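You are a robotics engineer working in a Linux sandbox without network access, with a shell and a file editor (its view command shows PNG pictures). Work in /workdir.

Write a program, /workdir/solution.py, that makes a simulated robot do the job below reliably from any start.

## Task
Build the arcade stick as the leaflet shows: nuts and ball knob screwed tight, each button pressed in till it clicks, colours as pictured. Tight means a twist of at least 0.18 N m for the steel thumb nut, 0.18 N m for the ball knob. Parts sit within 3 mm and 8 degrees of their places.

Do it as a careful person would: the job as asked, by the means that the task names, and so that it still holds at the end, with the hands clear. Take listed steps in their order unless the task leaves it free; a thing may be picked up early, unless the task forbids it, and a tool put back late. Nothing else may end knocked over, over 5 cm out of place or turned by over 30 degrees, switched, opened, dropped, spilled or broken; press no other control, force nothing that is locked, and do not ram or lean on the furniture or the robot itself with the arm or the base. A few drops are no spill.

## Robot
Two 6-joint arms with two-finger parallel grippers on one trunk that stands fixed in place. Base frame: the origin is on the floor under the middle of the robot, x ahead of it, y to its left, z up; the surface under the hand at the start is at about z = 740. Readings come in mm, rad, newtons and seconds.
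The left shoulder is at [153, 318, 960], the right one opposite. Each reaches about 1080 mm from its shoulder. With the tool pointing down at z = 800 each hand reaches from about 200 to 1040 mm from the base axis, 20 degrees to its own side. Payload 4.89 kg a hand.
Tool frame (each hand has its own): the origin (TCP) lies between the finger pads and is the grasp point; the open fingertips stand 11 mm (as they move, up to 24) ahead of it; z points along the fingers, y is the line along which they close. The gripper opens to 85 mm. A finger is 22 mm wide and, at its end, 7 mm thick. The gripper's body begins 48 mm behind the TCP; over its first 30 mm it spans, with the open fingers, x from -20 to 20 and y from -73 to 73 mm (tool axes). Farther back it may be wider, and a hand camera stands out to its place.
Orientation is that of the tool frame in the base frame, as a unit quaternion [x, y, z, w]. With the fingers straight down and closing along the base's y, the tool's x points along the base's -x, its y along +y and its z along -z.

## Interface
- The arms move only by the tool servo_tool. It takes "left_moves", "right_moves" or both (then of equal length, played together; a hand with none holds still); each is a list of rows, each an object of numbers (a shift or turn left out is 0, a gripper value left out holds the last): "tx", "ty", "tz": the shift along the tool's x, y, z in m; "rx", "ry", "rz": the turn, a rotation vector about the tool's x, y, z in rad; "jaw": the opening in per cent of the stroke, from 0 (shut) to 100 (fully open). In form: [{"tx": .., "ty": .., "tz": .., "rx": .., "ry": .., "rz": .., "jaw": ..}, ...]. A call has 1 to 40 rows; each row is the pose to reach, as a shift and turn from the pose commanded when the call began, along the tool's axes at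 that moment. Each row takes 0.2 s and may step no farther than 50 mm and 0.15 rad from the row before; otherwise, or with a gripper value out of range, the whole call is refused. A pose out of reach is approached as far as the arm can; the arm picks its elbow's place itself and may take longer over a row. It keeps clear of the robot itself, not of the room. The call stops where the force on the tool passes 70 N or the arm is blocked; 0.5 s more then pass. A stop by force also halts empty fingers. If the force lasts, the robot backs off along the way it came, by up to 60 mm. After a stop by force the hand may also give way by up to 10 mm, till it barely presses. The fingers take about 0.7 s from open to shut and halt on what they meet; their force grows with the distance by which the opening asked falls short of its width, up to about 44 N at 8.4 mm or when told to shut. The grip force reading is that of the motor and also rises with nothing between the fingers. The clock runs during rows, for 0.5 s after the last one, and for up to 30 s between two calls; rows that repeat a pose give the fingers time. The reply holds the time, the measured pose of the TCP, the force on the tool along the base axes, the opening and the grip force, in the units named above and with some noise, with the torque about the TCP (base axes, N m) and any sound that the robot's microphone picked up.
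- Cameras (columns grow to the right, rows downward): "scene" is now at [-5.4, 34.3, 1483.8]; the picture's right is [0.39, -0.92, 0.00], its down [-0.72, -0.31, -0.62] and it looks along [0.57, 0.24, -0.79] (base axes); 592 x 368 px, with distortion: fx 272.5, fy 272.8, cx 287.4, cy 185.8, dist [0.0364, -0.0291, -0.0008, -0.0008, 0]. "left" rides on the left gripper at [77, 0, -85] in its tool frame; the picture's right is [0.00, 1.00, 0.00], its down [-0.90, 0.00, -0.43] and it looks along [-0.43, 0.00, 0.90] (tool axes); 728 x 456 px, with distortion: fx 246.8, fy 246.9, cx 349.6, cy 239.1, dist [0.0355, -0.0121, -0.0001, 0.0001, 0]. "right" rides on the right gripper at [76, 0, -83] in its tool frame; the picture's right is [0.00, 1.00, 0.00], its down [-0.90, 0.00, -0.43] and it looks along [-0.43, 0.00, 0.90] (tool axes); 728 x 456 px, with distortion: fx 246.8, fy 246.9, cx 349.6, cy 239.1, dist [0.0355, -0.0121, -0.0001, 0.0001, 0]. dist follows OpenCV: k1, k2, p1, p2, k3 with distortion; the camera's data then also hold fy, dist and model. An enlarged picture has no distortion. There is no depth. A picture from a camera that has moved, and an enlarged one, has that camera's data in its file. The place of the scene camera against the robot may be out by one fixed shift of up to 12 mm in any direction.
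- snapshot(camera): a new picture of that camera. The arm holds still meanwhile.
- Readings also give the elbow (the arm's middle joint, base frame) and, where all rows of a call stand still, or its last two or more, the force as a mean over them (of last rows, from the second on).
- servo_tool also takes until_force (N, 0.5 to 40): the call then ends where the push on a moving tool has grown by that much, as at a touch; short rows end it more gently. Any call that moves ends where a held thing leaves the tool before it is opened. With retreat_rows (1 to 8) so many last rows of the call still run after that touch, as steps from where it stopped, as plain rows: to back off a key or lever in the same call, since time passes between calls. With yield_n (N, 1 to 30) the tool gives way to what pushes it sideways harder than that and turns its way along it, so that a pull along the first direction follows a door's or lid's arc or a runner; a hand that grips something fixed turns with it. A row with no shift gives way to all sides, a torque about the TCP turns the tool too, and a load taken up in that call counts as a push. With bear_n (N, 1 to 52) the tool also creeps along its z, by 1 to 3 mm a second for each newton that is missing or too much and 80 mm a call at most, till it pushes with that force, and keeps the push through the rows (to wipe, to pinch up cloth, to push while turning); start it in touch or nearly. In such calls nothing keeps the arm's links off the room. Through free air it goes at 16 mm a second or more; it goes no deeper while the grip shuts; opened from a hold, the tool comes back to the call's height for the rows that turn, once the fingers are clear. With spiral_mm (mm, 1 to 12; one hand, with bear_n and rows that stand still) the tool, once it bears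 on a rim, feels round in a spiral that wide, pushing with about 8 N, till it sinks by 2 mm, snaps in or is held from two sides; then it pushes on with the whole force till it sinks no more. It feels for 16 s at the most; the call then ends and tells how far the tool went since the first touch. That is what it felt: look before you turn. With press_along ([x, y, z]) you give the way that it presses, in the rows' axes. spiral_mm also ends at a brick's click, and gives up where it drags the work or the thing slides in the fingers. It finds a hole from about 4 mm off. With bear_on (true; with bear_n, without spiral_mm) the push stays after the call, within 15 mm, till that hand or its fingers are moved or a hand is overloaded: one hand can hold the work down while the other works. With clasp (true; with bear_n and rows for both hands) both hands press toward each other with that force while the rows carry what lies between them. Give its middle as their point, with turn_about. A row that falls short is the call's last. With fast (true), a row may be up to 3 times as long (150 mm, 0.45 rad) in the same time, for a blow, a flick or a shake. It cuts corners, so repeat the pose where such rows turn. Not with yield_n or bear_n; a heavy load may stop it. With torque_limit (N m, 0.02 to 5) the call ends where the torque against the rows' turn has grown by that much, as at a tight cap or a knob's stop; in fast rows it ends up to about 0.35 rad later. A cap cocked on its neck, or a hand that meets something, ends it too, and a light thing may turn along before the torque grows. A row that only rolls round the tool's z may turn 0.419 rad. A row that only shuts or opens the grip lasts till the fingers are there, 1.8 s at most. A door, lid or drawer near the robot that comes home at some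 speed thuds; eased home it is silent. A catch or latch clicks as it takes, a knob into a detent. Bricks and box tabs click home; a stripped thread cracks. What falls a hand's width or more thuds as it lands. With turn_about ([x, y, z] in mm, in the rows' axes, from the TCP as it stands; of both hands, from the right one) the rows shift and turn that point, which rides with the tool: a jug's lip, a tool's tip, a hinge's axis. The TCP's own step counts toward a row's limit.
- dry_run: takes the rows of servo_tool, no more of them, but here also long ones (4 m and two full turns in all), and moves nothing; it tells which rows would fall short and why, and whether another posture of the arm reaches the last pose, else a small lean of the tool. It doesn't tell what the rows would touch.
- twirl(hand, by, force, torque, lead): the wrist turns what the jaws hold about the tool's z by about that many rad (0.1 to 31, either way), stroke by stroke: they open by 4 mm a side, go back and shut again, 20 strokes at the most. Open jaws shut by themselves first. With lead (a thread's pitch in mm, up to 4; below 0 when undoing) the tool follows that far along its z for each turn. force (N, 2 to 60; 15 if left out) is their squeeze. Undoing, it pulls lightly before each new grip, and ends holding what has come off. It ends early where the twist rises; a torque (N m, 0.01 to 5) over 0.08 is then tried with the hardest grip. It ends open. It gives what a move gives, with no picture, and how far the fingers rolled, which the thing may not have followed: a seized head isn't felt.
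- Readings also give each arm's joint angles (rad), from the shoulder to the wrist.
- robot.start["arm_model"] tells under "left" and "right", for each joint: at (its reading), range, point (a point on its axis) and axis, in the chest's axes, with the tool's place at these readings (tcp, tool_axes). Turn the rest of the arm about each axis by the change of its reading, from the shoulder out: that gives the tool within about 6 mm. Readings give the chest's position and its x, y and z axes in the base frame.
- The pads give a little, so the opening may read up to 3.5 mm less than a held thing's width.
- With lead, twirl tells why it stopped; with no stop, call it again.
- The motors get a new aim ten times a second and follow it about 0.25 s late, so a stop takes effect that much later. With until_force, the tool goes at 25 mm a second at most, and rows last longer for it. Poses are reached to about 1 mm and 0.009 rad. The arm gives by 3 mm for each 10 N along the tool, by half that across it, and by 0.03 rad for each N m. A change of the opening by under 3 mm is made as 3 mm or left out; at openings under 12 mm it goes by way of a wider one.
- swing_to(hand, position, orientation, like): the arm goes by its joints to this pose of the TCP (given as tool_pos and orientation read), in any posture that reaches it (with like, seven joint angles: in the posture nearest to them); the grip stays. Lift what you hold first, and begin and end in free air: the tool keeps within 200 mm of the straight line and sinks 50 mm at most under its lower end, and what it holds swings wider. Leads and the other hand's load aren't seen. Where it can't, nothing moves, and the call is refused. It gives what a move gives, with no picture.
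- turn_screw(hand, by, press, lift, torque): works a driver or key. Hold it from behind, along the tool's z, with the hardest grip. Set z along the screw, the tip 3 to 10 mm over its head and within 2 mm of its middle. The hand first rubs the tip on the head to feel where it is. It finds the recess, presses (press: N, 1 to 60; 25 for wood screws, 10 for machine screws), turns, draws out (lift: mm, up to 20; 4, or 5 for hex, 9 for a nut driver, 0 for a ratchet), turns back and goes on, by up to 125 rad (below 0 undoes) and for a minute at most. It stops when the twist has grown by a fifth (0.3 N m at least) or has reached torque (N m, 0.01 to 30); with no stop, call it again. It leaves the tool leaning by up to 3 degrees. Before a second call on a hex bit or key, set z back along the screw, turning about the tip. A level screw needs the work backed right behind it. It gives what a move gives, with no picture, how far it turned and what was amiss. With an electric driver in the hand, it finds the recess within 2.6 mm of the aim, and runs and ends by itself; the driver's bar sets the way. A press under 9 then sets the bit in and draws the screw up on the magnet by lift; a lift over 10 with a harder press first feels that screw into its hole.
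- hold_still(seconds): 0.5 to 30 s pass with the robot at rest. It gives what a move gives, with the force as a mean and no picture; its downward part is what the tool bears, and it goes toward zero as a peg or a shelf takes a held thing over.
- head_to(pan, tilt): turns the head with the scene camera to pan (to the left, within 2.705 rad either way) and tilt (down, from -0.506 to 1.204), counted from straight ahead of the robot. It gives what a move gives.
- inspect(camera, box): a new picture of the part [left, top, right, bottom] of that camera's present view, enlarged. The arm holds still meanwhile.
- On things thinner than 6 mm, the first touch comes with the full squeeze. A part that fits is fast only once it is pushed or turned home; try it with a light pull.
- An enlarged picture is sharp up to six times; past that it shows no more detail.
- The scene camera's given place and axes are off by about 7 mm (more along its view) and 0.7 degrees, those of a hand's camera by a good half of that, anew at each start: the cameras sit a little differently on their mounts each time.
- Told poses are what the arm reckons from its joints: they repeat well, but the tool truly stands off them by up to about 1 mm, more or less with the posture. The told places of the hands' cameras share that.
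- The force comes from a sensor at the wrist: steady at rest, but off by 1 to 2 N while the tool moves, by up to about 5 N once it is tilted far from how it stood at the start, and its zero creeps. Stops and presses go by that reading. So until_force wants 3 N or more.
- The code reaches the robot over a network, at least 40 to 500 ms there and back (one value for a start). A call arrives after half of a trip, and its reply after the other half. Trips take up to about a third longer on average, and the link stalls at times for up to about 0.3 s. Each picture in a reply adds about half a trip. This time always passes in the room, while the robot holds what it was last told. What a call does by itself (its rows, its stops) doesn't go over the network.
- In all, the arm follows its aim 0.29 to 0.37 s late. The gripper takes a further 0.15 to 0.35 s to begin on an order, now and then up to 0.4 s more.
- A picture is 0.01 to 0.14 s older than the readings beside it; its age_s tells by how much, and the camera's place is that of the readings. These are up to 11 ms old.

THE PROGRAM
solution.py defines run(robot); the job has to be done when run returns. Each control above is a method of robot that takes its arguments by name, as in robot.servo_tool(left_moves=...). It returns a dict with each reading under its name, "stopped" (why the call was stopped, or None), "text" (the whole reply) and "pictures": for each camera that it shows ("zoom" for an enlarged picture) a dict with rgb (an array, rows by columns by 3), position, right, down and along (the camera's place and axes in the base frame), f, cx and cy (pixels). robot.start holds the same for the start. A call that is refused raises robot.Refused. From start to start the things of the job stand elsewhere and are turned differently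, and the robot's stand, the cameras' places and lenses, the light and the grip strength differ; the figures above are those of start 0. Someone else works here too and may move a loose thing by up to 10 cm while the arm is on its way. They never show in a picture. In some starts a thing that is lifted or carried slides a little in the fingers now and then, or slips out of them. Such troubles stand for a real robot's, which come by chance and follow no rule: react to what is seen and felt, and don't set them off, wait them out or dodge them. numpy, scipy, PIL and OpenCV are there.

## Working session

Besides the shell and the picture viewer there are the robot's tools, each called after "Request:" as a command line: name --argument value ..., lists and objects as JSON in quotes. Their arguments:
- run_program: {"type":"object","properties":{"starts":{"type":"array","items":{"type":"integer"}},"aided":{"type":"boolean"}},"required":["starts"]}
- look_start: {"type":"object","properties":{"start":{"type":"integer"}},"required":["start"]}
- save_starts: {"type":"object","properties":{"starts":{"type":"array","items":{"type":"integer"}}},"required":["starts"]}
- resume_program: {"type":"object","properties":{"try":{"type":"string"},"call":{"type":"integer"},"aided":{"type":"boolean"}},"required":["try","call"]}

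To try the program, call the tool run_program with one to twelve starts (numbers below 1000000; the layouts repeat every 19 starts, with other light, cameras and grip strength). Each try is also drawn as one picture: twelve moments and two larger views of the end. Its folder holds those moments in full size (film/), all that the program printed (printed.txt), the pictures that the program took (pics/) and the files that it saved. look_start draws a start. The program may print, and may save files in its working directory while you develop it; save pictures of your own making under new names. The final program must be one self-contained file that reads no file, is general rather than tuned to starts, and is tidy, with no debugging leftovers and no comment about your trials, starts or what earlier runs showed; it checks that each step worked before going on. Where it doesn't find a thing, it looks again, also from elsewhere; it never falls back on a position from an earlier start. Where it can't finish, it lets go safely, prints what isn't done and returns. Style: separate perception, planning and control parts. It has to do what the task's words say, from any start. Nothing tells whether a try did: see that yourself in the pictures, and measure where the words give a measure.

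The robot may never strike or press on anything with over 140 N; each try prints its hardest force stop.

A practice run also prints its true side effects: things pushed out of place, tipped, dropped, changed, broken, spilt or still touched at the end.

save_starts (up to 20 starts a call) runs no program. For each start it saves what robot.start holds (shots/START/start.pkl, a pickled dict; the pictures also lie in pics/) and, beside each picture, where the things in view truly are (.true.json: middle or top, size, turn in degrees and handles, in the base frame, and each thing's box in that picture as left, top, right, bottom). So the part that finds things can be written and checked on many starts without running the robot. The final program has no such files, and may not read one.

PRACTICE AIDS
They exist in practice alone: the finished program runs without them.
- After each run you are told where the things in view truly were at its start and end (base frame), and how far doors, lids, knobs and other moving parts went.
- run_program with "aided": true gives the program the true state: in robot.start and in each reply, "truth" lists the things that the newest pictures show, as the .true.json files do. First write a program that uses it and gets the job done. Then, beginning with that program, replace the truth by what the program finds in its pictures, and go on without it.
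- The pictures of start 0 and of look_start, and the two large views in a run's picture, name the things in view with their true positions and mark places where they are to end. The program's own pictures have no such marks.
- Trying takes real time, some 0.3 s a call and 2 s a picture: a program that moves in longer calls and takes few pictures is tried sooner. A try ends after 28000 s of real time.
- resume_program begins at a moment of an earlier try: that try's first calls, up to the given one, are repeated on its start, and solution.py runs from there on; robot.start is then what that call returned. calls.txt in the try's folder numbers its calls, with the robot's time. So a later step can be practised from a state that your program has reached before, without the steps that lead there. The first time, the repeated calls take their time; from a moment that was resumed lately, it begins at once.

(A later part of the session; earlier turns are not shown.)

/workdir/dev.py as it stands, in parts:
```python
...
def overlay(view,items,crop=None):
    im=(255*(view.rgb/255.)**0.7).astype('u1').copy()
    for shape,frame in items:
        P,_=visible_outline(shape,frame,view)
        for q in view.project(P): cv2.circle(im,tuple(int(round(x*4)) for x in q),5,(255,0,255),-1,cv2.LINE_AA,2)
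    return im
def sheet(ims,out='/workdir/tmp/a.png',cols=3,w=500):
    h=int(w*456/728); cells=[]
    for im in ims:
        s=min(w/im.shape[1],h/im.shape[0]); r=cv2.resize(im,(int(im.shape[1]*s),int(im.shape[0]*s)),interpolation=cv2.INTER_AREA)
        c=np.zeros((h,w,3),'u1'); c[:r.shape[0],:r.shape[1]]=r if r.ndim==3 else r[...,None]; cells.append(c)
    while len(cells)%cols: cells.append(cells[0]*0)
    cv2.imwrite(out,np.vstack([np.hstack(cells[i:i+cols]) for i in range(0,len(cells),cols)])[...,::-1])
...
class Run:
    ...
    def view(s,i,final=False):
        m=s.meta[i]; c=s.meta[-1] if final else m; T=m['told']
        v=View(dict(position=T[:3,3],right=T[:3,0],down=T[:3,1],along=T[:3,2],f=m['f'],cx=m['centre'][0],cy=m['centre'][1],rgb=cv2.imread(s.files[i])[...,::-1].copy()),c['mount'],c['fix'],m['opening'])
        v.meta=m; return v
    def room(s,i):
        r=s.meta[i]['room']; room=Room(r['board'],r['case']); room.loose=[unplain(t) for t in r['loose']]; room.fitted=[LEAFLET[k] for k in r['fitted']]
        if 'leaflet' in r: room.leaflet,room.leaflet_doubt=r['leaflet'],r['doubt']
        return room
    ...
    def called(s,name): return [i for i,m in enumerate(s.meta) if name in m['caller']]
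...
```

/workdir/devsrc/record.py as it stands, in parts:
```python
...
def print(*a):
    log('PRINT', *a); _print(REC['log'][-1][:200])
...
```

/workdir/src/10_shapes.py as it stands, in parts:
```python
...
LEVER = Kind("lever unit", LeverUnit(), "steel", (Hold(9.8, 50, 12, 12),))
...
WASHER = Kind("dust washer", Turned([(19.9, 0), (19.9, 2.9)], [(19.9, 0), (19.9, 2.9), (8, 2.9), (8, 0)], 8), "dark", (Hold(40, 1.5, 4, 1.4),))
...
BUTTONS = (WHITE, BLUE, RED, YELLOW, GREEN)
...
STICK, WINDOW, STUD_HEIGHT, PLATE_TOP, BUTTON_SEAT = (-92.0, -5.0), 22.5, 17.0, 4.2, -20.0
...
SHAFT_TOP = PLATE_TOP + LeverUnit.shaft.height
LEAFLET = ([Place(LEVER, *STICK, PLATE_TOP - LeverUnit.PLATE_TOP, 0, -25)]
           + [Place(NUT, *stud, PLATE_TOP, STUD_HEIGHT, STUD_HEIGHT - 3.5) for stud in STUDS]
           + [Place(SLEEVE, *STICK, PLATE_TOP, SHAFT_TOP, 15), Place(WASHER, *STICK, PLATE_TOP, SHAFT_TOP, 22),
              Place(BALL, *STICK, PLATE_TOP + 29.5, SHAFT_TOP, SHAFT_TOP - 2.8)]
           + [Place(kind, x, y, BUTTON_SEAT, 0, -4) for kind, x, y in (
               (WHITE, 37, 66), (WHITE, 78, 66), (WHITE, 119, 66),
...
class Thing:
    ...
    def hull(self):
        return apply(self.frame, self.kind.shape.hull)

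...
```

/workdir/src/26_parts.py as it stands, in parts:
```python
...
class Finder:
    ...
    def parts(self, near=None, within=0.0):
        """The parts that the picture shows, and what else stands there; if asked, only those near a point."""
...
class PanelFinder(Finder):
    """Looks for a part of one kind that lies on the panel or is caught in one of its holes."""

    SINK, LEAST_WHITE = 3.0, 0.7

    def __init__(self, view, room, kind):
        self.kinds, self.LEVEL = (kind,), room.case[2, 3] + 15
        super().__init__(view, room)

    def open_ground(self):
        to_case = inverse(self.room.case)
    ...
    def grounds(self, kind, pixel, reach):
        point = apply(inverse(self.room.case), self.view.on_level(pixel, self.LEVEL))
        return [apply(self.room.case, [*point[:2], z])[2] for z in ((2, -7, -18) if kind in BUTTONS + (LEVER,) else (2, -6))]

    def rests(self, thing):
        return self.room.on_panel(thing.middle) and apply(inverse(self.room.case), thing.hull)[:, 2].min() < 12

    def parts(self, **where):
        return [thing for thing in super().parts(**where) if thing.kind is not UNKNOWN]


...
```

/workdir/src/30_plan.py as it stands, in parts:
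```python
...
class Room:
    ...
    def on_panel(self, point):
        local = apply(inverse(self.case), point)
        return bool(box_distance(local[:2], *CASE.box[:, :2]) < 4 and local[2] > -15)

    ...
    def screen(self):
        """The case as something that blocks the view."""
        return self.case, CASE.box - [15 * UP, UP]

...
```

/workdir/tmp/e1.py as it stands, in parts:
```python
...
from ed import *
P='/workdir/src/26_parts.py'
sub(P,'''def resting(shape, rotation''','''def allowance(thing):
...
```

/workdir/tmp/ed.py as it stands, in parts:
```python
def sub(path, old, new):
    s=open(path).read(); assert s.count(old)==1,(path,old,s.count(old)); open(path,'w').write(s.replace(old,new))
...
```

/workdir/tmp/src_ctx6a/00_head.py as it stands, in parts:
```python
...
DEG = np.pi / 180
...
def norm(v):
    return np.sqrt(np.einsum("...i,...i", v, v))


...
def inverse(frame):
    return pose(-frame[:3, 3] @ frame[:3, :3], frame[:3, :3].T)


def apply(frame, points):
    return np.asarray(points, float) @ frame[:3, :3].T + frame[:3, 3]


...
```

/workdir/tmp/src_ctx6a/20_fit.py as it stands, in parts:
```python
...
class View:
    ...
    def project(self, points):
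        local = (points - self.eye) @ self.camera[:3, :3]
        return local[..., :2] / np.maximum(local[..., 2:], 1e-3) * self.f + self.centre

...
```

```bash
cd /workdir && cat src/10_shapes.py
```

```text
# ======================================================================================================================
# The product: shapes of the parts and their places
# ======================================================================================================================

def circle(radius, centre, count=32):
    """Points and tangents of a level circle."""
    a = (np.arange(count) + 0.5) * 2 * np.pi / count
    radial = np.stack([np.cos(a), np.sin(a), 0 * a], 1)
    return radial * radius + centre, np.cross(UP, radial)


def segment(start, end, spacing):
    count = max(1, int(round(norm(end - start) / spacing)))
    share = (np.arange(count)[:, None] + 0.5) / count
    return start + share * (end - start), np.tile(unit(end - start), (count, 1))


def rectangle(half_x, half_y, centre, spacing):
    corners = np.array([[-half_x, -half_y, 0], [half_x, -half_y, 0], [half_x, half_y, 0], [-half_x, half_y, 0]], float) + centre
    return joined([segment(corners[i], corners[(i + 1) % 4], spacing) for i in range(4)])


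def joined(curves):
    return np.vstack([c[0] for c in curves]), np.vstack([c[1] for c in curves])


class Turned:
    """A solid of revolution, given by its (radius, height) profile from the foot up, and the circles that show as edges."""

    RAY_STEPS = np.array([0.7, 1.4, 2.2, 3.2, 4.5, 6, 8, 10.5, 13, 16, 19, 22, 25, 28, 32])

    def __init__(self, profile, edges, bore=0.0, spacing=2.0):
        self.profile = np.array(profile, float)
        self.radius, self.height, self.bore, self.spacing = self.profile[:, 0].max(), self.profile[-1, 1], bore, spacing
        self.middle = np.array([0, 0, self.height / 2])
        self.edges = joined([circle(r, [0, 0, z], max(12, int(2 * np.pi * r / spacing))) for r, z in edges])
        self.discs = [(max(r0, r1), z0, z1) for (r0, z0), (r1, z1) in zip(self.profile[:-1], self.profile[1:]) if z1 > z0]
        rings = [circle(r, [0, 0, z], 16)[0] for r, z in self.profile]
        self.pieces = [np.vstack(pair) for pair in zip(rings[:-1], rings[1:])]
        self.hull = np.vstack(rings)

    def distance(self, points):
        section = np.stack([np.hypot(points[..., 0], points[..., 1]), points[..., 2]], -1)
        return np.min([box_distance(section, (-r, z0), (r, z1)) for r, z0, z1 in self.discs], 0)

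    def hides(self, points, eye):
        """Which points on the solid's own surface are hidden from the eye."""
        samples = points[:, None] + unit(eye - points)[:, None] * self.RAY_STEPS[:, None]
        r, z = np.hypot(samples[..., 0], samples[..., 1]), samples[..., 2]
        wall = np.interp(z, self.profile[:, 1] + np.arange(len(self.profile)) * 1e-4, self.profile[:, 0])
        return ((z > 0.05) & (z < self.height - 0.05) & (r < wall - 0.05) & (r > self.bore + 0.05)).any(1)

    def flanks(self, eye):
        """The lines along which the view grazes the side walls."""
        lines, distance, bearing = [], max(np.hypot(eye[0], eye[1]), 1e-6), np.arctan2(eye[1], eye[0])
        for (r0, z0), (r1, z1) in zip(self.profile[:-1], self.profile[1:]):
            if z1 - z0 < self.spacing:
                continue
            cosine = (r0 + (r1 - r0) * (eye[2] - z0) / (z1 - z0)) / distance
            if abs(cosine) < 0.7:
                for side in (-1, 1):
                    radial = heading(bearing + side * np.arccos(cosine))
                    lines.append(segment(radial * r0 + UP * z0, radial * r1 + UP * z1, self.spacing))
        return lines

    def outline(self, eye):
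        points, tangents = joined([self.edges] + self.flanks(eye))
        seen = ~self.hides(points, eye)
        return points[seen], tangents[seen]


class Ball(Turned):
    """A sphere with a flat foot and a threaded hole in it."""

    def __init__(self, radius, height, hole):
        z = height * (1 - np.cos(np.linspace(0, np.pi, 12))) / 2
        super().__init__(np.stack([np.sqrt(np.maximum(radius ** 2 - (z - height + radius) ** 2, 0)), z], 1), [(hole, 0)])
        self.radius, self.hole, self.middle = radius, hole, np.array([0, 0, height - radius])
        self.pieces = [self.hull]

    def distance(self, points):
        return np.maximum(norm(points - self.middle) - self.radius, -points[..., 2])

    def outline(self, eye):
        depth = self.radius ** 2 / norm(eye - self.middle)
        points, tangents = circle(np.sqrt(self.radius ** 2 - depth ** 2), [0, 0, depth], 64)
        rotation = turn(swing(UP, unit(eye - self.middle)))
        points, tangents = points @ rotation.T + self.middle, tangents @ rotation.T
        round_part = points[:, 2] > 0
        curves = [(points[round_part], tangents[round_part])]
        if -unit(eye)[2] > 0.25:
            curves.append(self.edges)
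        return joined(curves)


class LeverUnit:
    """A switch box under a plate with two stud holes, and the shaft on top. The plate's long side runs along y."""

    BOX, BOX_HEIGHT, HALF_WIDTH, HALF_LENGTH, PLATE_TOP, HOLE_PITCH, HOLE = 21.5, 28.0, 27.0, 60.0, 32.0, 46.0, 3.6
    shaft = Turned([(4.9, 0), (4.9, 30), (3, 30), (3, 39), (2.2, 40)], [(4.9, 0), (4.9, 30), (2.2, 40)])
    height = PLATE_TOP + shaft.height
    radius = float(np.hypot(HALF_WIDTH, HALF_LENGTH))
    middle = np.array([0, 0, PLATE_TOP - 2])

    def __init__(self):
        self.top = UP * self.PLATE_TOP
        holes = [circle(self.HOLE, self.top + side * self.HOLE_PITCH * EY, 16) for side in (-1, 1)]
        self.edges = joined([rectangle(self.HALF_WIDTH, self.HALF_LENGTH, self.top, 4),
                             rectangle(self.HALF_WIDTH, self.HALF_LENGTH, UP * self.BOX_HEIGHT, 8)] + holes)
        self.plate = np.array([[-self.HALF_WIDTH, -self.HALF_LENGTH, self.BOX_HEIGHT], [self.HALF_WIDTH, self.HALF_LENGTH, self.PLATE_TOP]])
        self.box = np.array([[-self.BOX, -self.BOX, 0], [self.BOX, self.BOX, self.BOX_HEIGHT]])
        self.pieces = [box_surface(*self.plate, 15), box_surface(*self.box, 15), self.shaft.hull + self.top]
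        self.hull = np.vstack(self.pieces)

    def distance(self, points):
        return np.min([box_distance(points, *self.plate), box_distance(points, *self.box), self.shaft.distance(points - self.top)], 0)

    def outline(self, eye):
        shaft_points, shaft_tangents = self.shaft.outline(eye - self.top)
        points, tangents = joined([self.edges, (shaft_points + self.top, shaft_tangents)])
        seen = ~behind_box(points, eye, self.plate[0] + 0.1, self.plate[1] - 0.1)
        return points[seen], tangents[seen]


class Slab:
    """A box whose top face lies at z = 0, with the edges that show on that face."""

    middle = np.zeros(3)

    def __init__(self, half_x, half_y, depth, edges):
        self.box, self.edges = np.array([[-half_x, -half_y, -depth], [half_x, half_y, 0]], float), joined(edges)
        self.radius, self.height = float(np.hypot(half_x, half_y)), depth
        self.hull = box_surface(*self.box, 1000)
        self.pieces = [self.hull]

    def distance(self, points):
        return box_distance(points, *self.box)

    def outline(self, eye):
        return self.edges


class Board(Slab):
    """A slab whose sides show as well."""

    def outline(self, eye):
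        points, tangents = self.edges
        foot = points - UP * self.height
        seen = (np.cross(tangents, UP) * (eye - foot)).sum(1) > 0.25 * norm(eye - foot)
        return joined([self.edges, (foot[seen], tangents[seen])])


def button_shape(rim):
    body, cap = rim - 1.9, rim - 4.25
    return Turned([(body - 1.5, 0), (body, 1.5), (body, 20.2), (rim, 20.2), (rim, 22.4), (rim - 1.3, 23.5), (cap, 23.5), (cap, 27.2),
                   (cap - 2, 28.5), (0, 29)],
                  [(body, 1.5), (rim, 20.2), (rim, 22.4), (cap, 23.5), (cap, 27.2)])


@dataclass(eq=False)
class Hold:
    """Where the fingers close on a part: its width there, the height over its foot, and how far the tips reach past.

    The side that the pads can bear on runs up and down from that height by span. An endwise hold closes on the two ends.
    """
    width: float
    height: float
    depth: float
    span: float = 0.0
    endwise: bool = False


def by_the_ends(length, depth):
    return Hold(length, length / 2, depth, endwise=True)


@dataclass(eq=False)
class Kind:
    """A kind of part. The first of its holds is the one to fit it by."""
    name: str
    shape: object
    colour: str
    holds: tuple = ()


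def button(colour, rim):
    return Kind(f"{colour} button", button_shape(rim), colour, (Hold(2 * rim, 21.4, 7, 1), Hold(2 * rim - 3.8, 7, 5, 5), by_the_ends(29, 6)))


LEVER = Kind("lever unit", LeverUnit(), "steel", (Hold(9.8, 50, 12, 12),))
NUT = Kind("thumb nut", Turned([(8, 0), (8, 4), (12.3, 4), (12.3, 13.8), (11.7, 14.7)],
                               [(12.3, 4.2), (11.7, 14.7), (3.65, 14.7), (3.65, 0), (8, 0)], 3.65, 1.1),
           "steel", (Hold(25.5, 9.5, 4.5, 4.5), by_the_ends(14.7, 5)))
SLEEVE = Kind("shaft sleeve", Turned([(7.3, 0), (7.3, 29.3)], [(7.3, 0), (7.3, 29.3), (5, 29.3), (5, 0)], 5, 1.3),
              "black", (Hold(14.7, 20, 6, 9), by_the_ends(29.3, 4)))
WASHER = Kind("dust washer", Turned([(19.9, 0), (19.9, 2.9)], [(19.9, 0), (19.9, 2.9), (8, 2.9), (8, 0)], 8), "dark", (Hold(40, 1.5, 4, 1.4),))
BALL = Kind("ball knob", Ball(17.15, 31.85, 3.0), "red", (Hold(34.6, 14.7, 8),))
WHITE = button("white", 13.6)
BLUE, RED, YELLOW, GREEN = (button(colour, 16.6) for colour in ("blue", "red", "yellow", "green"))
STAND = Kind("washer stand", Turned([(12, 0), (12, 12), (5, 12), (5, 17)], [(12, 12)]), "wood")
UNKNOWN = Kind("something", Turned([(17, 0), (17, 32)], [(17, 32)]), "any")
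BUTTONS = (WHITE, BLUE, RED, YELLOW, GREEN)
THREADED = (NUT, BALL)
KINDS = (LEVER, NUT, SLEEVE, WASHER, BALL) + BUTTONS


@dataclass(eq=False)
class Place:
    """Where the foot of a part belongs, in the panel's frame: x runs from the stick to the buttons, z = 0 is the panel's face.

    On its way down the part meets its hole or pin with its foot at the height entry, and is caught by it below the height caught.
    """
    kind: Kind
    x: float
    y: float
    z: float
    entry: float
    caught: float

    @property
    def frame(self):
        return pose((self.x, self.y, self.z))


STICK, WINDOW, STUD_HEIGHT, PLATE_TOP, BUTTON_SEAT = (-92.0, -5.0), 22.5, 17.0, 4.2, -20.0
STUDS = [(STICK[0], STICK[1] + side * LeverUnit.HOLE_PITCH) for side in (-1, 1)]
SHAFT_TOP = PLATE_TOP + LeverUnit.shaft.height
LEAFLET = ([Place(LEVER, *STICK, PLATE_TOP - LeverUnit.PLATE_TOP, 0, -25)]
           + [Place(NUT, *stud, PLATE_TOP, STUD_HEIGHT, STUD_HEIGHT - 3.5) for stud in STUDS]
           + [Place(SLEEVE, *STICK, PLATE_TOP, SHAFT_TOP, 15), Place(WASHER, *STICK, PLATE_TOP, SHAFT_TOP, 22),
              Place(BALL, *STICK, PLATE_TOP + 29.5, SHAFT_TOP, SHAFT_TOP - 2.8)]
           + [Place(kind, x, y, BUTTON_SEAT, 0, -4) for kind, x, y in (
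               (WHITE, 37, 66), (WHITE, 78, 66), (WHITE, 119, 66),
               (BLUE, -4, 4), (RED, 37, 16), (YELLOW, 78, 16), (GREEN, 119, 10),
               (GREEN, -8, -42), (YELLOW, 33, -30), (RED, 74, -30), (BLUE, 115, -36))])
HOLES = [(place.x, place.y, place.kind.shape.radius - 1.6) for place in LEAFLET if place.kind in BUTTONS]
CASE = Slab(150, 96, 49, [rectangle(148, 94, [0, 0, 0], 5), rectangle(WINDOW, WINDOW, [*STICK, 0], 3)]
            + [circle(r, [x, y, 0], 24) for x, y, r in HOLES])
STUD = Turned([(3, 0), (3, STUD_HEIGHT)], [(3, 0)])
BOARD = Board(148.5, 398.7, 12, [rectangle(148.5, 398.7, [0, 0, 0], 6)])
MAT = np.array([[-384.0, -585.0], [359.0, 564.0]])
SHEET = Slab(150, 210, 1, [rectangle(150, 210, [0, 0, 0], 6)])
SHEET_ON_FOOT = pose(rotation=turn(-60 * DEG * EY)) @ pose(SHEET.box[1, 0] * EX)
TABLE_Z, STAND_TOP = 740.0, 12.0
BOARD_Z = TABLE_Z + BOARD.height


@dataclass(eq=False)
class Thing:
    """A part that was seen: its pose, how well its shape matched the picture, and how far to trust that."""
    kind: Kind
    frame: np.ndarray
    score: float = 0.0
    evidence: float = 0.0
    trust: float = 0.0

    @property
    def middle(self):
        return apply(self.frame, self.kind.shape.middle)

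    @property
    def tilt(self):
        return angle(self.frame[:3, 2], UP)

    @property
    def hull(self):
        return apply(self.frame, self.kind.shape.hull)

    def distance(self, points):
        return self.kind.shape.distance(apply(inverse(self.frame), points))
```

```bash
cd /workdir && for f in runs/015_start*/log.txt; do echo $f; grep -B1 "closes_on (40 40)" $f | grep -v "^--" | cut -c1-150 | awk 'NR>2'; done
```

```text
runs/015_start38/log.txt
[643 s c204 p51] feel ([607.8 670.1 782.8] 5)  -> 0.26 at [607.8 670.4 782.8] F[-0.1, 0.2, 0.9] w56.0   
[645 s c205 p51] closes_on (40 40)  -> True at [607.8 670.3 782.9] F[-0.1, 0.0, 0.8] w38.7   
runs/015_start39/log.txt
[680 s c218 p56] feel ([632.7 597.7 774.4] 5)  -> 0.82 at [632.5 597.2 775. ] F[0.5, -0.6, 1.0] w56.0   
[682 s c219 p56] closes_on (40 40)  -> False at [632.2 597.2 777. ] F[-1.4, -0.9, 6.1] w35.2   
[699 s c227 p58] feel ([633.1 597.1 774.4] 5)  -> 0.61 at [633.4 597.2 774.9] F[0.1, -0.3, 0.4] w56.0   
[700 s c228 p58] closes_on (40 40)  -> True at [633.1 597.1 776.1] F[-2.4, -2.6, 11.8] w39.3 stopped in row 1 (left hand): the force on the tool passe
[761 s c266 p73] feel ([633.3 597.  774.4] 5)  -> 0.64 at [632.7 597.2 774.4] F[0.2, -0.3, 0.2] w56.0   
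[763 s c267 p73] closes_on (40 40)  -> False at [632.7 596.7 776.9] F[-1.9, -1.7, 6.9] w35.2   
[778 s c275 p75] feel ([633.4 596.3 774.4] 5)  -> 0.71 at [634.1 596.3 774.4] F[-0.3, 0.1, 0.1] w56.0   
[781 s c276 p75] closes_on (40 40)  -> False at [634.1 596.1 776.5] F[-0.3, -0.3, 6.3] w36.0   
[799 s c284 p77] feel ([635.9 595.3 774.4] 5)  -> 0.46 at [635.9 595.1 774.8] F[0.9, -0.3, 1.0] w56.8   
[800 s c285 p77] closes_on (40 40)  -> False at [636.  595.1 777. ] F[-0.6, 0.3, 5.8] w34.8   
[825 s c295 p79] feel ([636.4 593.8 774.4] 5)  -> 0.76 at [636.  593.2 774.1] F[-0.2, 0.4, 0.7] w56.4   
[826 s c296 p79] closes_on (40 40)  -> True at [635.9 593.1 774. ] F[-0.1, 0.1, 0.6] w38.7   
runs/015_start40/log.txt
[1039 s c467 p196] feel ([609.6 662.9 782.9] 5)  -> 1.15 at [608.5 662.8 783. ] F[0.0, 0.8, 1.3] w55.9   
[1042 s c468 p196] closes_on (40 40)  -> True at [608.5 662.8 783. ] F[0.1, 0.9, 1.1] w39.5   
[1082 s c485 p199]     stopped in row 1 (left hand): the held thing left the tool; the commanded pose is now the measured one
[1082 s c485 p199] closes_on (40 40)  -> False at [421.2 834.1 766.1] F[-0.1, 0.3, 1.7] w34.3 stopped in row 1 (left hand): the held thing left the to
[1110 s c496 p202] feel ([423.6 833.5 762.4] 5)  -> 0.58 at [424.2 833.6 762.3] F[0.1, 0.2, 1.0] w56.4   
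[1113 s c497 p202] closes_on (40 40)  -> True at [424.2 833.6 762.6] F[-0.1, 0.4, 3.6] w39.3   
runs/015_start41/log.txt
[609 s c187 p46] feel ([454.2 517.5 762.6] 5)  -> 0.92 at [454.4 517.  761.9] F[0.2, -0.4, -0.3] w56.0   
[610 s c188 p46] closes_on (40 40)  -> True at [454.3 516.9 762.4] F[-0.5, -0.2, 0.2] w38.4   
runs/015_start42/log.txt
runs/015_start43/log.txt
[737 s c225 p62] feel ([572.3 569.8 783.6] 5)  -> 0.71 at [572.4 569.2 783.2] F[0.3, 0.5, 1.0] w56.2   
[739 s c226 p62] closes_on (40 40)  -> True at [572.3 569.1 783.4] F[0.4, 0.3, 1.2] w38.2   
runs/015_start45/log.txt
[680 s c196 p45] feel ([620.2 669.2 783.7] 5)  -> 0.45 at [620.1 669.5 784. ] F[-0.2, 0.5, -0.6] w56.0   
[682 s c197 p45] closes_on (40 40)  -> True at [620.  669.4 784. ] F[-0.3, 0.2, -0.6] w38.9   
runs/015_start47/log.txt
[746 s c215 p57] feel ([713.8 640.6 777.6] 5)  -> 0.37 at [713.8 640.3 777.3] F[0.0, 0.7, -0.6] w55.9   
[748 s c216 p57] closes_on (40 40)  -> True at [713.8 640.3 777.5] F[-0.1, 0.5, -0.2] w39.1   
runs/015_start48/log.txt
runs/015_start49/log.txt
[628 s c161 p38] feel ([681.9 725.6 782.9] 5)  -> 0.34 at [681.9 725.4 783.2] F[0.5, -1.0, 0.7] w56.0   
[630 s c162 p38] closes_on (40 40)  -> True at [682.  725.3 783.5] F[0.6, -0.5, 0.9] w40.0   
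[654 s c174 p40] feel ([471.1 722.5 762.4] 5)  -> 0.38 at [471.1 722.1 762.3] F[0.4, -0.5, 0.3] w56.0   
[656 s c175 p40] closes_on (40 40)  -> True at [471.1 722.  762.5] F[0.3, -0.4, 0.1] w40.0   
runs/015_start51/log.txt
[693 s c205 p48] feel ([719.8 618.4 782.9] 5)  -> 0.46 at [720.2 618.6 783.1] F[0.4, -0.1, -0.4] w56.1   
[695 s c206 p48] closes_on (40 40)  -> True at [720.2 618.6 783.2] F[0.4, -0.1, -0.5] w38.5   
runs/015_start53/log.txt
[647 s c181 p44] feel ([721.2 568.6 783.5] 5)  -> 0.15 at [721.2 568.7 783.4] F[-0.1, -0.5, 0.3] w55.7   
[649 s c182 p44] closes_on (40 40)  -> True at [721.2 568.8 783.5] F[-0.3, -0.3, 0.7] w38.4   
```

```bash
cd /workdir && for s in 42 48; do echo == $s; awk '/===== 4/,/===== 5/' runs/015_start$s/log.txt | cut -c1-200 | head -32; done; grep -h "sits (<place dust" runs/014*/log.txt runs/015*/log.txt | grep True | sed 's/.*sup//' | sort | awk '{printf "%s ", $1}'
```

```text
== 42
[657 s c193 p47] ===== 4 dust washer
[659 s c195 p48] examine (<dust washer [569.1 768.7 765.4] t0 s0.89 tr0.00> [-0.  0.  1.])  -> (. (<dust washer [570.3 768.3 765.5] t0 s0.91 tr0.92>))  
[659 s c195 p48] locate (dust washer)  -> (<dust washer [570.3 768.3 765.5] t0 s0.91 tr0.92> .)  
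[659 s c195 p48] pick ([545.4 809.6 898.2] <dust washer [570.3 768.3 765.5] t0 s0.91 tr0.92> <place dust washer -92.00 -5.00>)  -> <grip w40 o56 lean0 c0.1 putNone>  
[662 s c197 p49] second_look (<dust washer [570.3 768.3 765.5] t0 s0.91 tr0.92> .)  -> <dust washer [570.5 768.3 764.6] t0 s0.90 tr0.92>  
[662 s c197 p49] pick ([570.6 768.3 834.1] <dust washer [570.5 768.3 764.6] t0 s0.90 tr0.92> <place dust washer -92.00 -5.00>)  -> <grip w40 o56 lean0 c0.0 putNone>  
[667 s c199 p49] feel ([570.5 768.3 783.2] 5)  -> 0.64 at [570.2 767.9 782.8] F[1.4, 1.2, -0.3] w56.1   
[669 s c200 p49] closes_on (40 40)  -> True at [570.1 767.9 782.9] F[1.3, 1.2, -0.2] w39.9   
[670 s c201 p49] take (<dust washer [570.5 768.3 764.6] t0 s0.90 tr0.92> <grip w40 o56 lean0 c0.0 putNone>)  -> None  
[670 s c201 p49] PRINT CHAOS drop 4 dust washer carry [554.8, 586.2, 899.9] over panel
[676 s c202 p49] set_in (<place dust washer -92.00 -5.00>) RAISED Trouble('it has left the fingers')
[676 s c202 p49] PRINT dust washer: it has left the fingers
[677 s c203 p49] free_up ()  -> [554.8 586.2 881.6]  
[680 s c205 p50] track_case (.)  -> True [560.17, 493.76, 800.07] yaw -90.12 tilt 0.15 sup 0.94 
[680 s c205 p50] sits (<place dust washer -92.00 -5.00> [560.2 493.8 800.1] .)  -> False sup 0.07 0.09 0.12 
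[683 s c207 p51] track_case (.)  -> True [560.14, 494.33, 799.61] yaw -90.07 tilt 0.07 sup 0.94 
[683 s c207 p51] sits (<place dust washer -92.00 -5.00> [560.1 494.3 799.6] .)  -> False sup 0.13 0.14 0.19 
[683 s c207 p51] sees_in_place (<place dust washer -92.00 -5.00>)  -> False  
[685 s c209 p52] track_case (.)  -> True [560.16, 494.02, 800.0] yaw -90.07 tilt 0.13 sup 0.95 
[688 s c211 p53] track_case (.)  -> True [560.64, 494.26, 799.92] yaw -90.08 tilt 0.19 sup 0.89 
[688 s c211 p53] survey_panel (dust washer)  -> None lever0 thumb1 shaft0 dust 0 ball 1 white2 blue 2 red b2 yello2 green2 somet0 
[697 s c217 p56] survey ([-194.4  -65.2] [125.6 254.8])  -> None lever0 thumb1 shaft0 dust 0 ball 1 white2 blue 2 red b2 yello2 green2 somet0 cpu 1.7
[697 s c217 p56] take_stock (<place dust washer -92.00 -5.00> None)  -> None  cpu 2.5
[702 s c219 p57] examine (<thumb nut [402.2 150.  752.3] t84 s0.59 tr0.00> [-0.  0.  1.])  -> (. (<red button [491.2 243.2 766.4] t0 s0.86 tr0.88> <green button [424.8 251.2 754.4] t0 s0.91 tr0.88> <b
[707 s c221 p58] track_case (.)  -> True [560.1, 494.48, 800.25] yaw -90.09 tilt 0.16 sup 0.92 
[709 s c223 p59] track_case (.)  -> True [560.24, 494.49, 799.86] yaw -90.07 tilt 0.22 sup 0.92 
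[709 s c223 p59] survey_panel (dust washer [0.  0.4 0.9])  -> None lever0 thumb0 shaft0 dust 0 ball 1 white3 blue 2 red b2 yello2 green2 somet0 cpu 1.0
[763 s c251 p73] survey ((-200 -500) (200 480) [0.  0.4 0.9])  -> None lever0 thumb0 shaft0 dust 1 ball 1 white3 blue 2 red b2 yello2 green2 somet0 cpu 18.3
[769 s c253 p74] examine (<dust washer [409.5 -96.7 753.7] t39 s0.93 tr0.00> [0.  0.4 0.9])  -> (. ())  cpu 1.0
[775 s c255 p75] track_case (.)  -> True [559.97, 494.45, 799.85] yaw -90.09 tilt 0.10 sup 0.96 
[778 s c257 p76] track_case (.)  -> True [560.42, 494.97, 799.85] yaw -90.08 tilt 0.07 sup 0.92 
[778 s c257 p76] survey_panel (dust washer [-0.4 -0.3  0.9])  -> None lever0 thumb0 shaft0 dust 1 ball 1 white3 blue 2 red b2 yello2 green2 somet0 
== 48
[718 s c237 p53] ===== 4 dust washer
[721 s c239 p54] examine (<dust washer [772.  718.5 765.3] t0 s0.81 tr0.00> [-0.  0.  1.])  -> (. (<dust washer [771.6 719.  765.4] t0 s0.91 tr0.92>))  
[721 s c239 p54] locate (dust washer)  -> (<dust washer [771.6 719.  765.4] t0 s0.91 tr0.92> .)  
[721 s c239 p54] pick ([738.6 751.5 898.1] <dust washer [771.6 719.  765.4] t0 s0.91 tr0.92> <place dust washer -92.00 -5.00>)  -> <grip w40 o56 lean0 c0.1 putNone>  
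[723 s c241 p55] second_look (<dust washer [771.6 719.  765.4] t0 s0.91 tr0.92> .)  -> <dust washer [771.5 718.9 765. ] t0 s0.91 tr0.92>  
[723 s c241 p55] pick ([772.2 719.2 833.7] <dust washer [771.5 718.9 765. ] t0 s0.91 tr0.92> <place dust washer -92.00 -5.00>)  -> <grip w40 o56 lean0 c0.0 putNone>  
[729 s c244 p55] feel ([771.5 718.9 783.5] 5)  -> 0.37 at [771.3 718.7 783.7] F[0.0, 1.0, -0.2] w55.9   
[731 s c245 p55] closes_on (40 40)  -> True at [771.3 718.7 783.7] F[0.1, 1.0, -0.4] w38.5   
[732 s c246 p55] take (<dust washer [771.5 718.9 765. ] t0 s0.91 tr0.92> <grip w40 o56 lean0 c0.0 putNone>)  -> None  
[732 s c246 p55] PRINT CHAOS drop 4 dust washer hover [553.5, 524.1, 892.8] over panel
[739 s c247 p55] set_in (<place dust washer -92.00 -5.00>) RAISED Trouble('it has left the fingers')
[739 s c247 p55] PRINT dust washer: it has left the fingers
[740 s c248 p55] free_up ()  -> [554.3 524.  874.1]  
[743 s c250 p56] track_case (.)  -> True [623.84, 458.44, 798.0] yaw -47.70 tilt 3.31 sup 0.87 
[743 s c250 p56] sits (<place dust washer -92.00 -5.00> [623.8 458.4 798. ] .)  -> False sup 0.14 0.12 0.10 
[746 s c252 p57] track_case (.)  -> True [624.25, 458.4, 798.18] yaw -47.61 tilt 3.33 sup 0.96 
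[746 s c252 p57] sits (<place dust washer -92.00 -5.00> [624.2 458.4 798.2] .)  -> False sup 0.13 0.12 0.12 
[746 s c252 p57] sees_in_place (<place dust washer -92.00 -5.00>)  -> False  
[748 s c254 p58] track_case (.)  -> True [624.09, 458.18, 797.89] yaw -47.65 tilt 3.31 sup 0.89 
[750 s c256 p59] track_case (.)  -> True [623.81, 457.64, 797.72] yaw -47.64 tilt 3.26 sup 0.81 
[750 s c256 p59] survey_panel (dust washer)  -> None lever0 thumb0 shaft0 dust 0 ball 1 white3 blue 2 red b2 yello2 green2 somet0 
[762 s c263 p62] survey ([-380.   -81.9] [-76.3 238.1])  -> None lever0 thumb0 shaft0 dust 0 ball 1 white3 blue 2 red b2 yello2 green2 somet0 cpu 1.5
[762 s c263 p62] take_stock (<place dust washer -92.00 -5.00> None)  -> None  cpu 2.4
[765 s c265 p63] track_case (.)  -> True [624.06, 458.21, 797.86] yaw -47.68 tilt 3.13 sup 0.85 
[767 s c267 p64] track_case (.)  -> True [623.52, 457.12, 797.97] yaw -47.72 tilt 3.21 sup 0.80 
[767 s c267 p64] survey_panel (dust washer [0.  0.4 0.9])  -> None lever0 thumb0 shaft0 dust 0 ball 1 white3 blue 2 red b2 yello2 green2 somet0 
[803 s c289 p75] survey ((-200 -500) (200 480) [0.  0.4 0.9])  -> None lever0 thumb0 shaft0 dust 0 ball 1 white3 blue 2 red b2 yello2 green2 somet0 cpu 14.1
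[807 s c291 p76] track_case (.)  -> True [623.9, 458.08, 798.31] yaw -47.64 tilt 3.36 sup 0.91 
[809 s c293 p77] track_case (.)  -> True [623.34, 457.38, 797.54] yaw -47.67 tilt 3.45 sup 0.86 
[809 s c293 p77] survey_panel (dust washer [-0.4 -0.3  0.9])  -> None lever0 thumb0 shaft0 dust 0 ball 1 white3 blue 2 red b2 yello2 green2 somet0 
[899 s c354 p106] survey ((-380 -570) (350 560) [-0.  0.  1.])  -> None lever0 thumb0 shaft0 dust 0 ball 1 white5 blue 2 red b2 yello2 green2 somet0 cpu 14.9
[906 s c357 p107] examine (<white button [ 486.8 -146.3  753. ] t83 s0.49 tr0.00> [-0.4 -0.3  0.9])  -> (. ())  cpu 1.2
0.41 0.50 0.54 0.55 0.57 0.57 0.58 0.58 0.60 0.60 0.60 0.61 0.61 0.62 0.62 0.62 0.63 0.63 0.64 0.64 0.64 0.65 
```

```bash
cd /workdir && cat > tmp/w1.py <<'E'
exec(open('/workdir/dev.py').read())
ims=[]
for name,idx in (('015_start42',(49,50,51)),('015_start48',(55,56,57))):
    r=Run(name)
    for i in idx:
        v=r.view(i); room=r.room(i+1)
        tr=[t for t in (v.meta['truth'] or []) if 'washer' in t['name']]
        print(name,i,[(t['name'],apply(inverse(room.case),t['centre']),t.get('tilt')) for t in tr])
        c=v.project(apply(room.case,[-92,-5,10])).astype(int)
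        im=(255*(v.rgb/255.)**0.6).astype('u1')
        ov=overlay(v,[(WASHER.shape,room.case@LEAFLET[4].frame)])
        x0,y0=max(c[0]-110,0),max(c[1]-70,0)
        ims+= [cv2.resize(im[y0:y0+140,x0:x0+220],None,fx=3,fy=3)]
sheet(ims)
E
python3 tmp/w1.py; tail -25 runs/015_start42/printed.txt | cut -c1-200; ls runs/015_start42
```

```text
015_start42 49 [('dust washer', array([-94.19,  -4.44,  33.04]), 47)]
015_start42 50 [('dust washer', array([-93.68,  -4.3 ,  33.35]), 47)]
015_start42 51 [('dust washer', array([-93.97,  -4.35,  32.99]), 47)]
015_start48 55 [('dust washer', array([-94.05,  -6.59,  31.9 ]), 50)]
015_start48 56 [('dust washer', array([-94.39,  -6.67,  31.69]), 50)]
015_start48 57 [('dust washer', array([-94.42,  -6.48,  31.98]), 50)]
[79 s c39 p18] PRINT lever unit: it is not as it was seen
[348 s c109 p30] PRINT CHAOS drop 2 thumb nut hover [601.3, 586.5, 880.8] over panel
[356 s c110 p30] PRINT thumb nut: it has left the fingers
[566 s c143 p33] PRINT CHAOS drop 3 shaft sleeve lift [395.7, 736.5, 841.0] 
[570 s c144 p33] PRINT shaft sleeve: it has left the fingers
[670 s c201 p49] PRINT CHAOS drop 4 dust washer carry [554.8, 586.2, 899.9] over panel
[676 s c202 p49] PRINT dust washer: it has left the fingers
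[1228 s c511 p200] PRINT LOST 4 dust washer no dust washer was found
[1696 s c678 p227] PRINT CHAOS drop 10 red button lift [416.4, 453.4, 840.9] 
[1701 s c679 p227] PRINT red button: it has left the fingers
[1762 s c718 p237] PRINT CHAOS drop 11 yellow button lift [444.1, 326.1, 840.2] 
[1766 s c719 p237] PRINT yellow button: it has left the fingers
[1968 s c840 p261] PRINT CHAOS drop 15 red button lift [384.3, 358.0, 838.8] 
[1973 s c841 p261] PRINT red button: it has left the fingers
[2125 s c928 p278] PRINT The arcade stick is built.
[2125 s c928 p278] PRINT end 16
calls.txt
film
film.png
log.txt
pics
printed.txt
rec.pkl
solution.py
```

View /workdir/tmp/a.png

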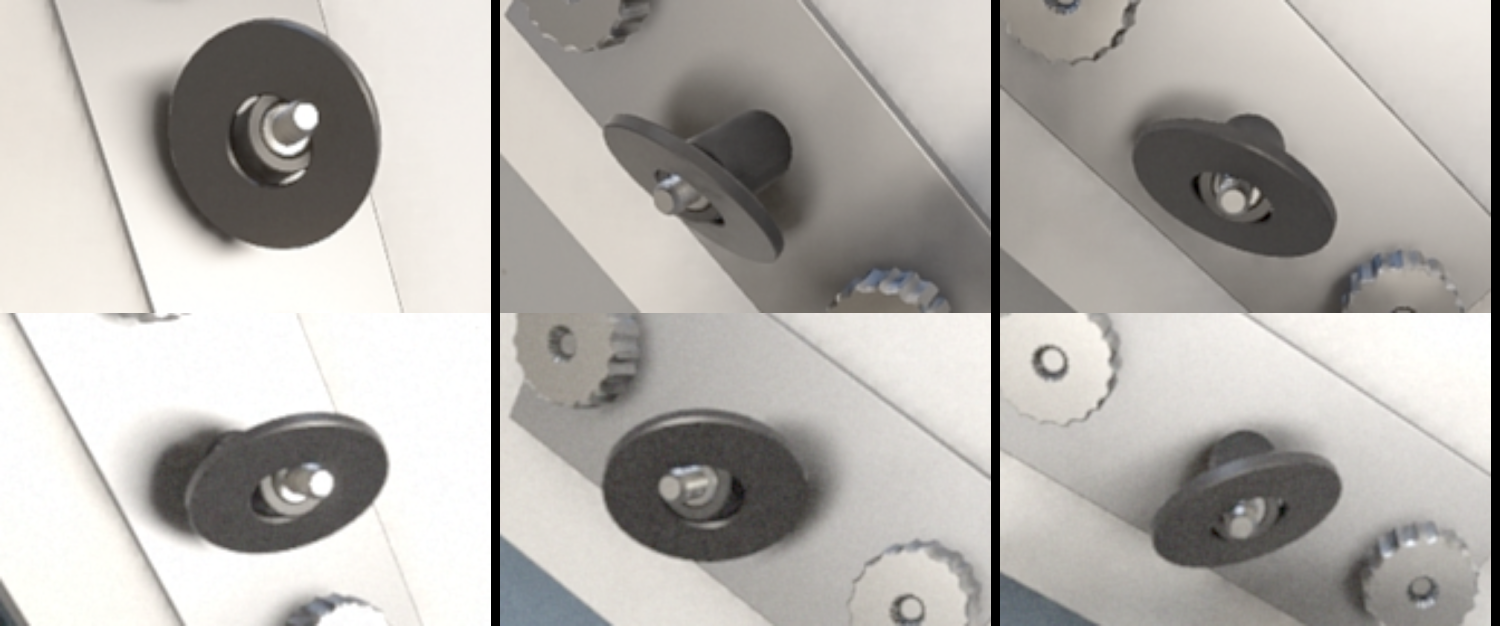

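```bash
cd /workdir && cp -r src tmp/src_ctx7a && cat tmp/ed.py && python3 - <<'E'
import sys; sys.path.insert(0,'tmp')
from ed import *
p='src/26_parts.py'
sub(p,'''    """Looks for a part of one kind that lies on the panel or is caught in one of its holes."""
''','''    """Looks for a part of one kind that lies on the panel, is caught in one of its holes or hangs on the shaft."""
''')
sub(p,'''        return [apply(self.room.case, [*point[:2], z])[2] for z in ((2, -7, -18) if kind in BUTTONS + (LEVER,) else (2, -6))]
''','''        heights = (2, -7, -18) if kind in BUTTONS + (LEVER,) else (2, 17, 28) if kind is WASHER else (2, -6)
        return [apply(self.room.case, [*point[:2], z])[2] for z in heights]
''')
sub(p,'''        return self.room.on_panel(thing.middle) and apply(inverse(self.room.case), thing.hull)[:, 2].min() < 12
''','''        hull = apply(inverse(self.room.case), thing.hull)
        hangs = thing.kind is WASHER and norm(hull[:, :2].mean(0) - STICK) < 6
        return self.room.on_panel(thing.middle) and hull[:, 2].min() < (SHAFT_TOP if hangs else 12)
''')
E
cat > tmp/w2.py <<'E'
exec(open('/workdir/dev.py').read())
ims=[]
for name in ('015_start42','015_start48'):
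    r=Run(name)
    idx=[i for i in r.called('survey_panel') if r.meta[i]['tag'].startswith('4 ')]+[i for i in r.called('sees_in_place') if r.meta[i]['tag'].startswith('4 ')]
    for i in idx:
        v=r.view(i); room=r.room(i+1); v.screens=[room.screen()]
        tr=[t for t in (v.meta['truth'] or []) if 'washer' in t['name']]
        t0=time.time(); ps=PanelFinder(v,room,WASHER).parts()
        print(name,i,[(apply(inverse(room.case),t['centre']),t.get('tilt')) for t in tr],'->',[(apply(inverse(room.case),p.middle),round(p.tilt/DEG),round(p.score,2),round(p.trust,2)) for p in ps],round(time.time()-t0,1))
E
python3 tmp/w2.py
```

```text
def sub(path, old, new):
    s=open(path).read(); assert s.count(old)==1,(path,old,s.count(old)); open(path,'w').write(s.replace(old,new))
def between(path, start, end, new):
    s=open(path).read(); assert s.count(start)==1,(path,start,s.count(start)); i=s.index(start); j=s.index(end,i+1) if end else len(s); open(path,'w').write(s[:i]+new+s[j:])
015_start42 51 [(array([-93.97,  -4.35,  32.99]), 47)] -> [] 0.2
015_start42 52 [(array([-93.75,  -4.89,  33.01]), 47)] -> [] 0.1
015_start42 57 [(array([-93.43,  -4.27,  33.  ]), 47)] -> [(array([-91.9 ,  -4.91,  29.5 ]), 0, 0.82, np.float64(0.58))] 0.5
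015_start42 58 [(array([-93.38,  -4.38,  33.49]), 47)] -> [] 0.3
015_start42 74 [(array([-93.5 ,  -4.17,  33.26]), 47)] -> [] 0.3
015_start42 75 [(array([-93.  ,  -4.58,  33.19]), 47)] -> [] 0.3
015_start42 94 [(array([-93.15,  -4.46,  32.74]), 47)] -> [] 0.2
015_start42 95 [(array([-93.03,  -4.91,  33.23]), 47)] -> [] 0.1
015_start42 104 [(array([-93.7 ,  -4.24,  32.8 ]), 47)] -> [(array([-92.61,  -4.44,  28.76]), 42, 0.9, np.float64(0.44))] 0.5
015_start42 105 [(array([-93.83,  -4.29,  33.33]), 47)] -> [] 0.2
015_start42 147 [(array([-93.33,  -4.37,  32.86]), 47)] -> [] 0.1
015_start42 148 [(array([-93.11,  -4.89,  33.  ]), 47)] -> [] 0.3
015_start42 171 [(array([-93.26,  -4.81,  32.98]), 47)] -> [] 0.4
015_start42 172 [(array([-93.23,  -4.98,  33.1 ]), 47)] -> [] 0.1
015_start42 49 [(array([-94.19,  -4.44,  33.04]), 47)] -> [(array([-92.25,  -4.81,  29.52]), 0, 0.9, np.float64(0.63))] 0.4
015_start42 50 [(array([-93.68,  -4.3 ,  33.35]), 47)] -> [] 0.1
015_start48 57 [(array([-94.42,  -6.48,  31.98]), 50)] -> [] 0.1
015_start48 58 [(array([-94.62,  -5.93,  32.13]), 50)] -> [] 0.2
015_start48 62 [(array([-94.5 ,  -6.52,  31.62]), 50)] -> [] 0.4
015_start48 63 [(array([-94.91,  -5.44,  31.6 ]), 50)] -> [] 0.2
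015_start48 75 [(array([-94.42,  -6.18,  31.49]), 50)] -> [] 0.3
015_start48 76 [(array([-94.47,  -5.29,  32.36]), 50)] -> [] 0.3
015_start48 111 [(array([-94.09,  -6.03,  32.02]), 50)] -> [] 0.2
015_start48 112 [(array([-94.34,  -5.05,  32.39]), 50)] -> [] 0.2
015_start48 128 [(array([-93.99,  -6.26,  31.63]), 50)] -> [] 0.4
015_start48 129 [(array([-94.45,  -5.62,  32.3 ]), 50)] -> [] 0.2
015_start48 174 [(array([-94.1 ,  -6.16,  31.76]), 50)] -> [] 0.2
015_start48 175 [(array([-93.95,  -5.41,  33.04]), 50)] -> [] 0.1
015_start48 202 [(array([-94.67,  -6.4 ,  32.15]), 50)] -> [] 0.2
015_start48 203 [(array([-94.62,  -5.32,  32.48]), 50)] -> [] 0.2
015_start48 55 [(array([-94.05,  -6.59,  31.9 ]), 50)] -> [] 0.5
015_start48 56 [(array([-94.39,  -6.67,  31.69]), 50)] -> [] 0.2
```

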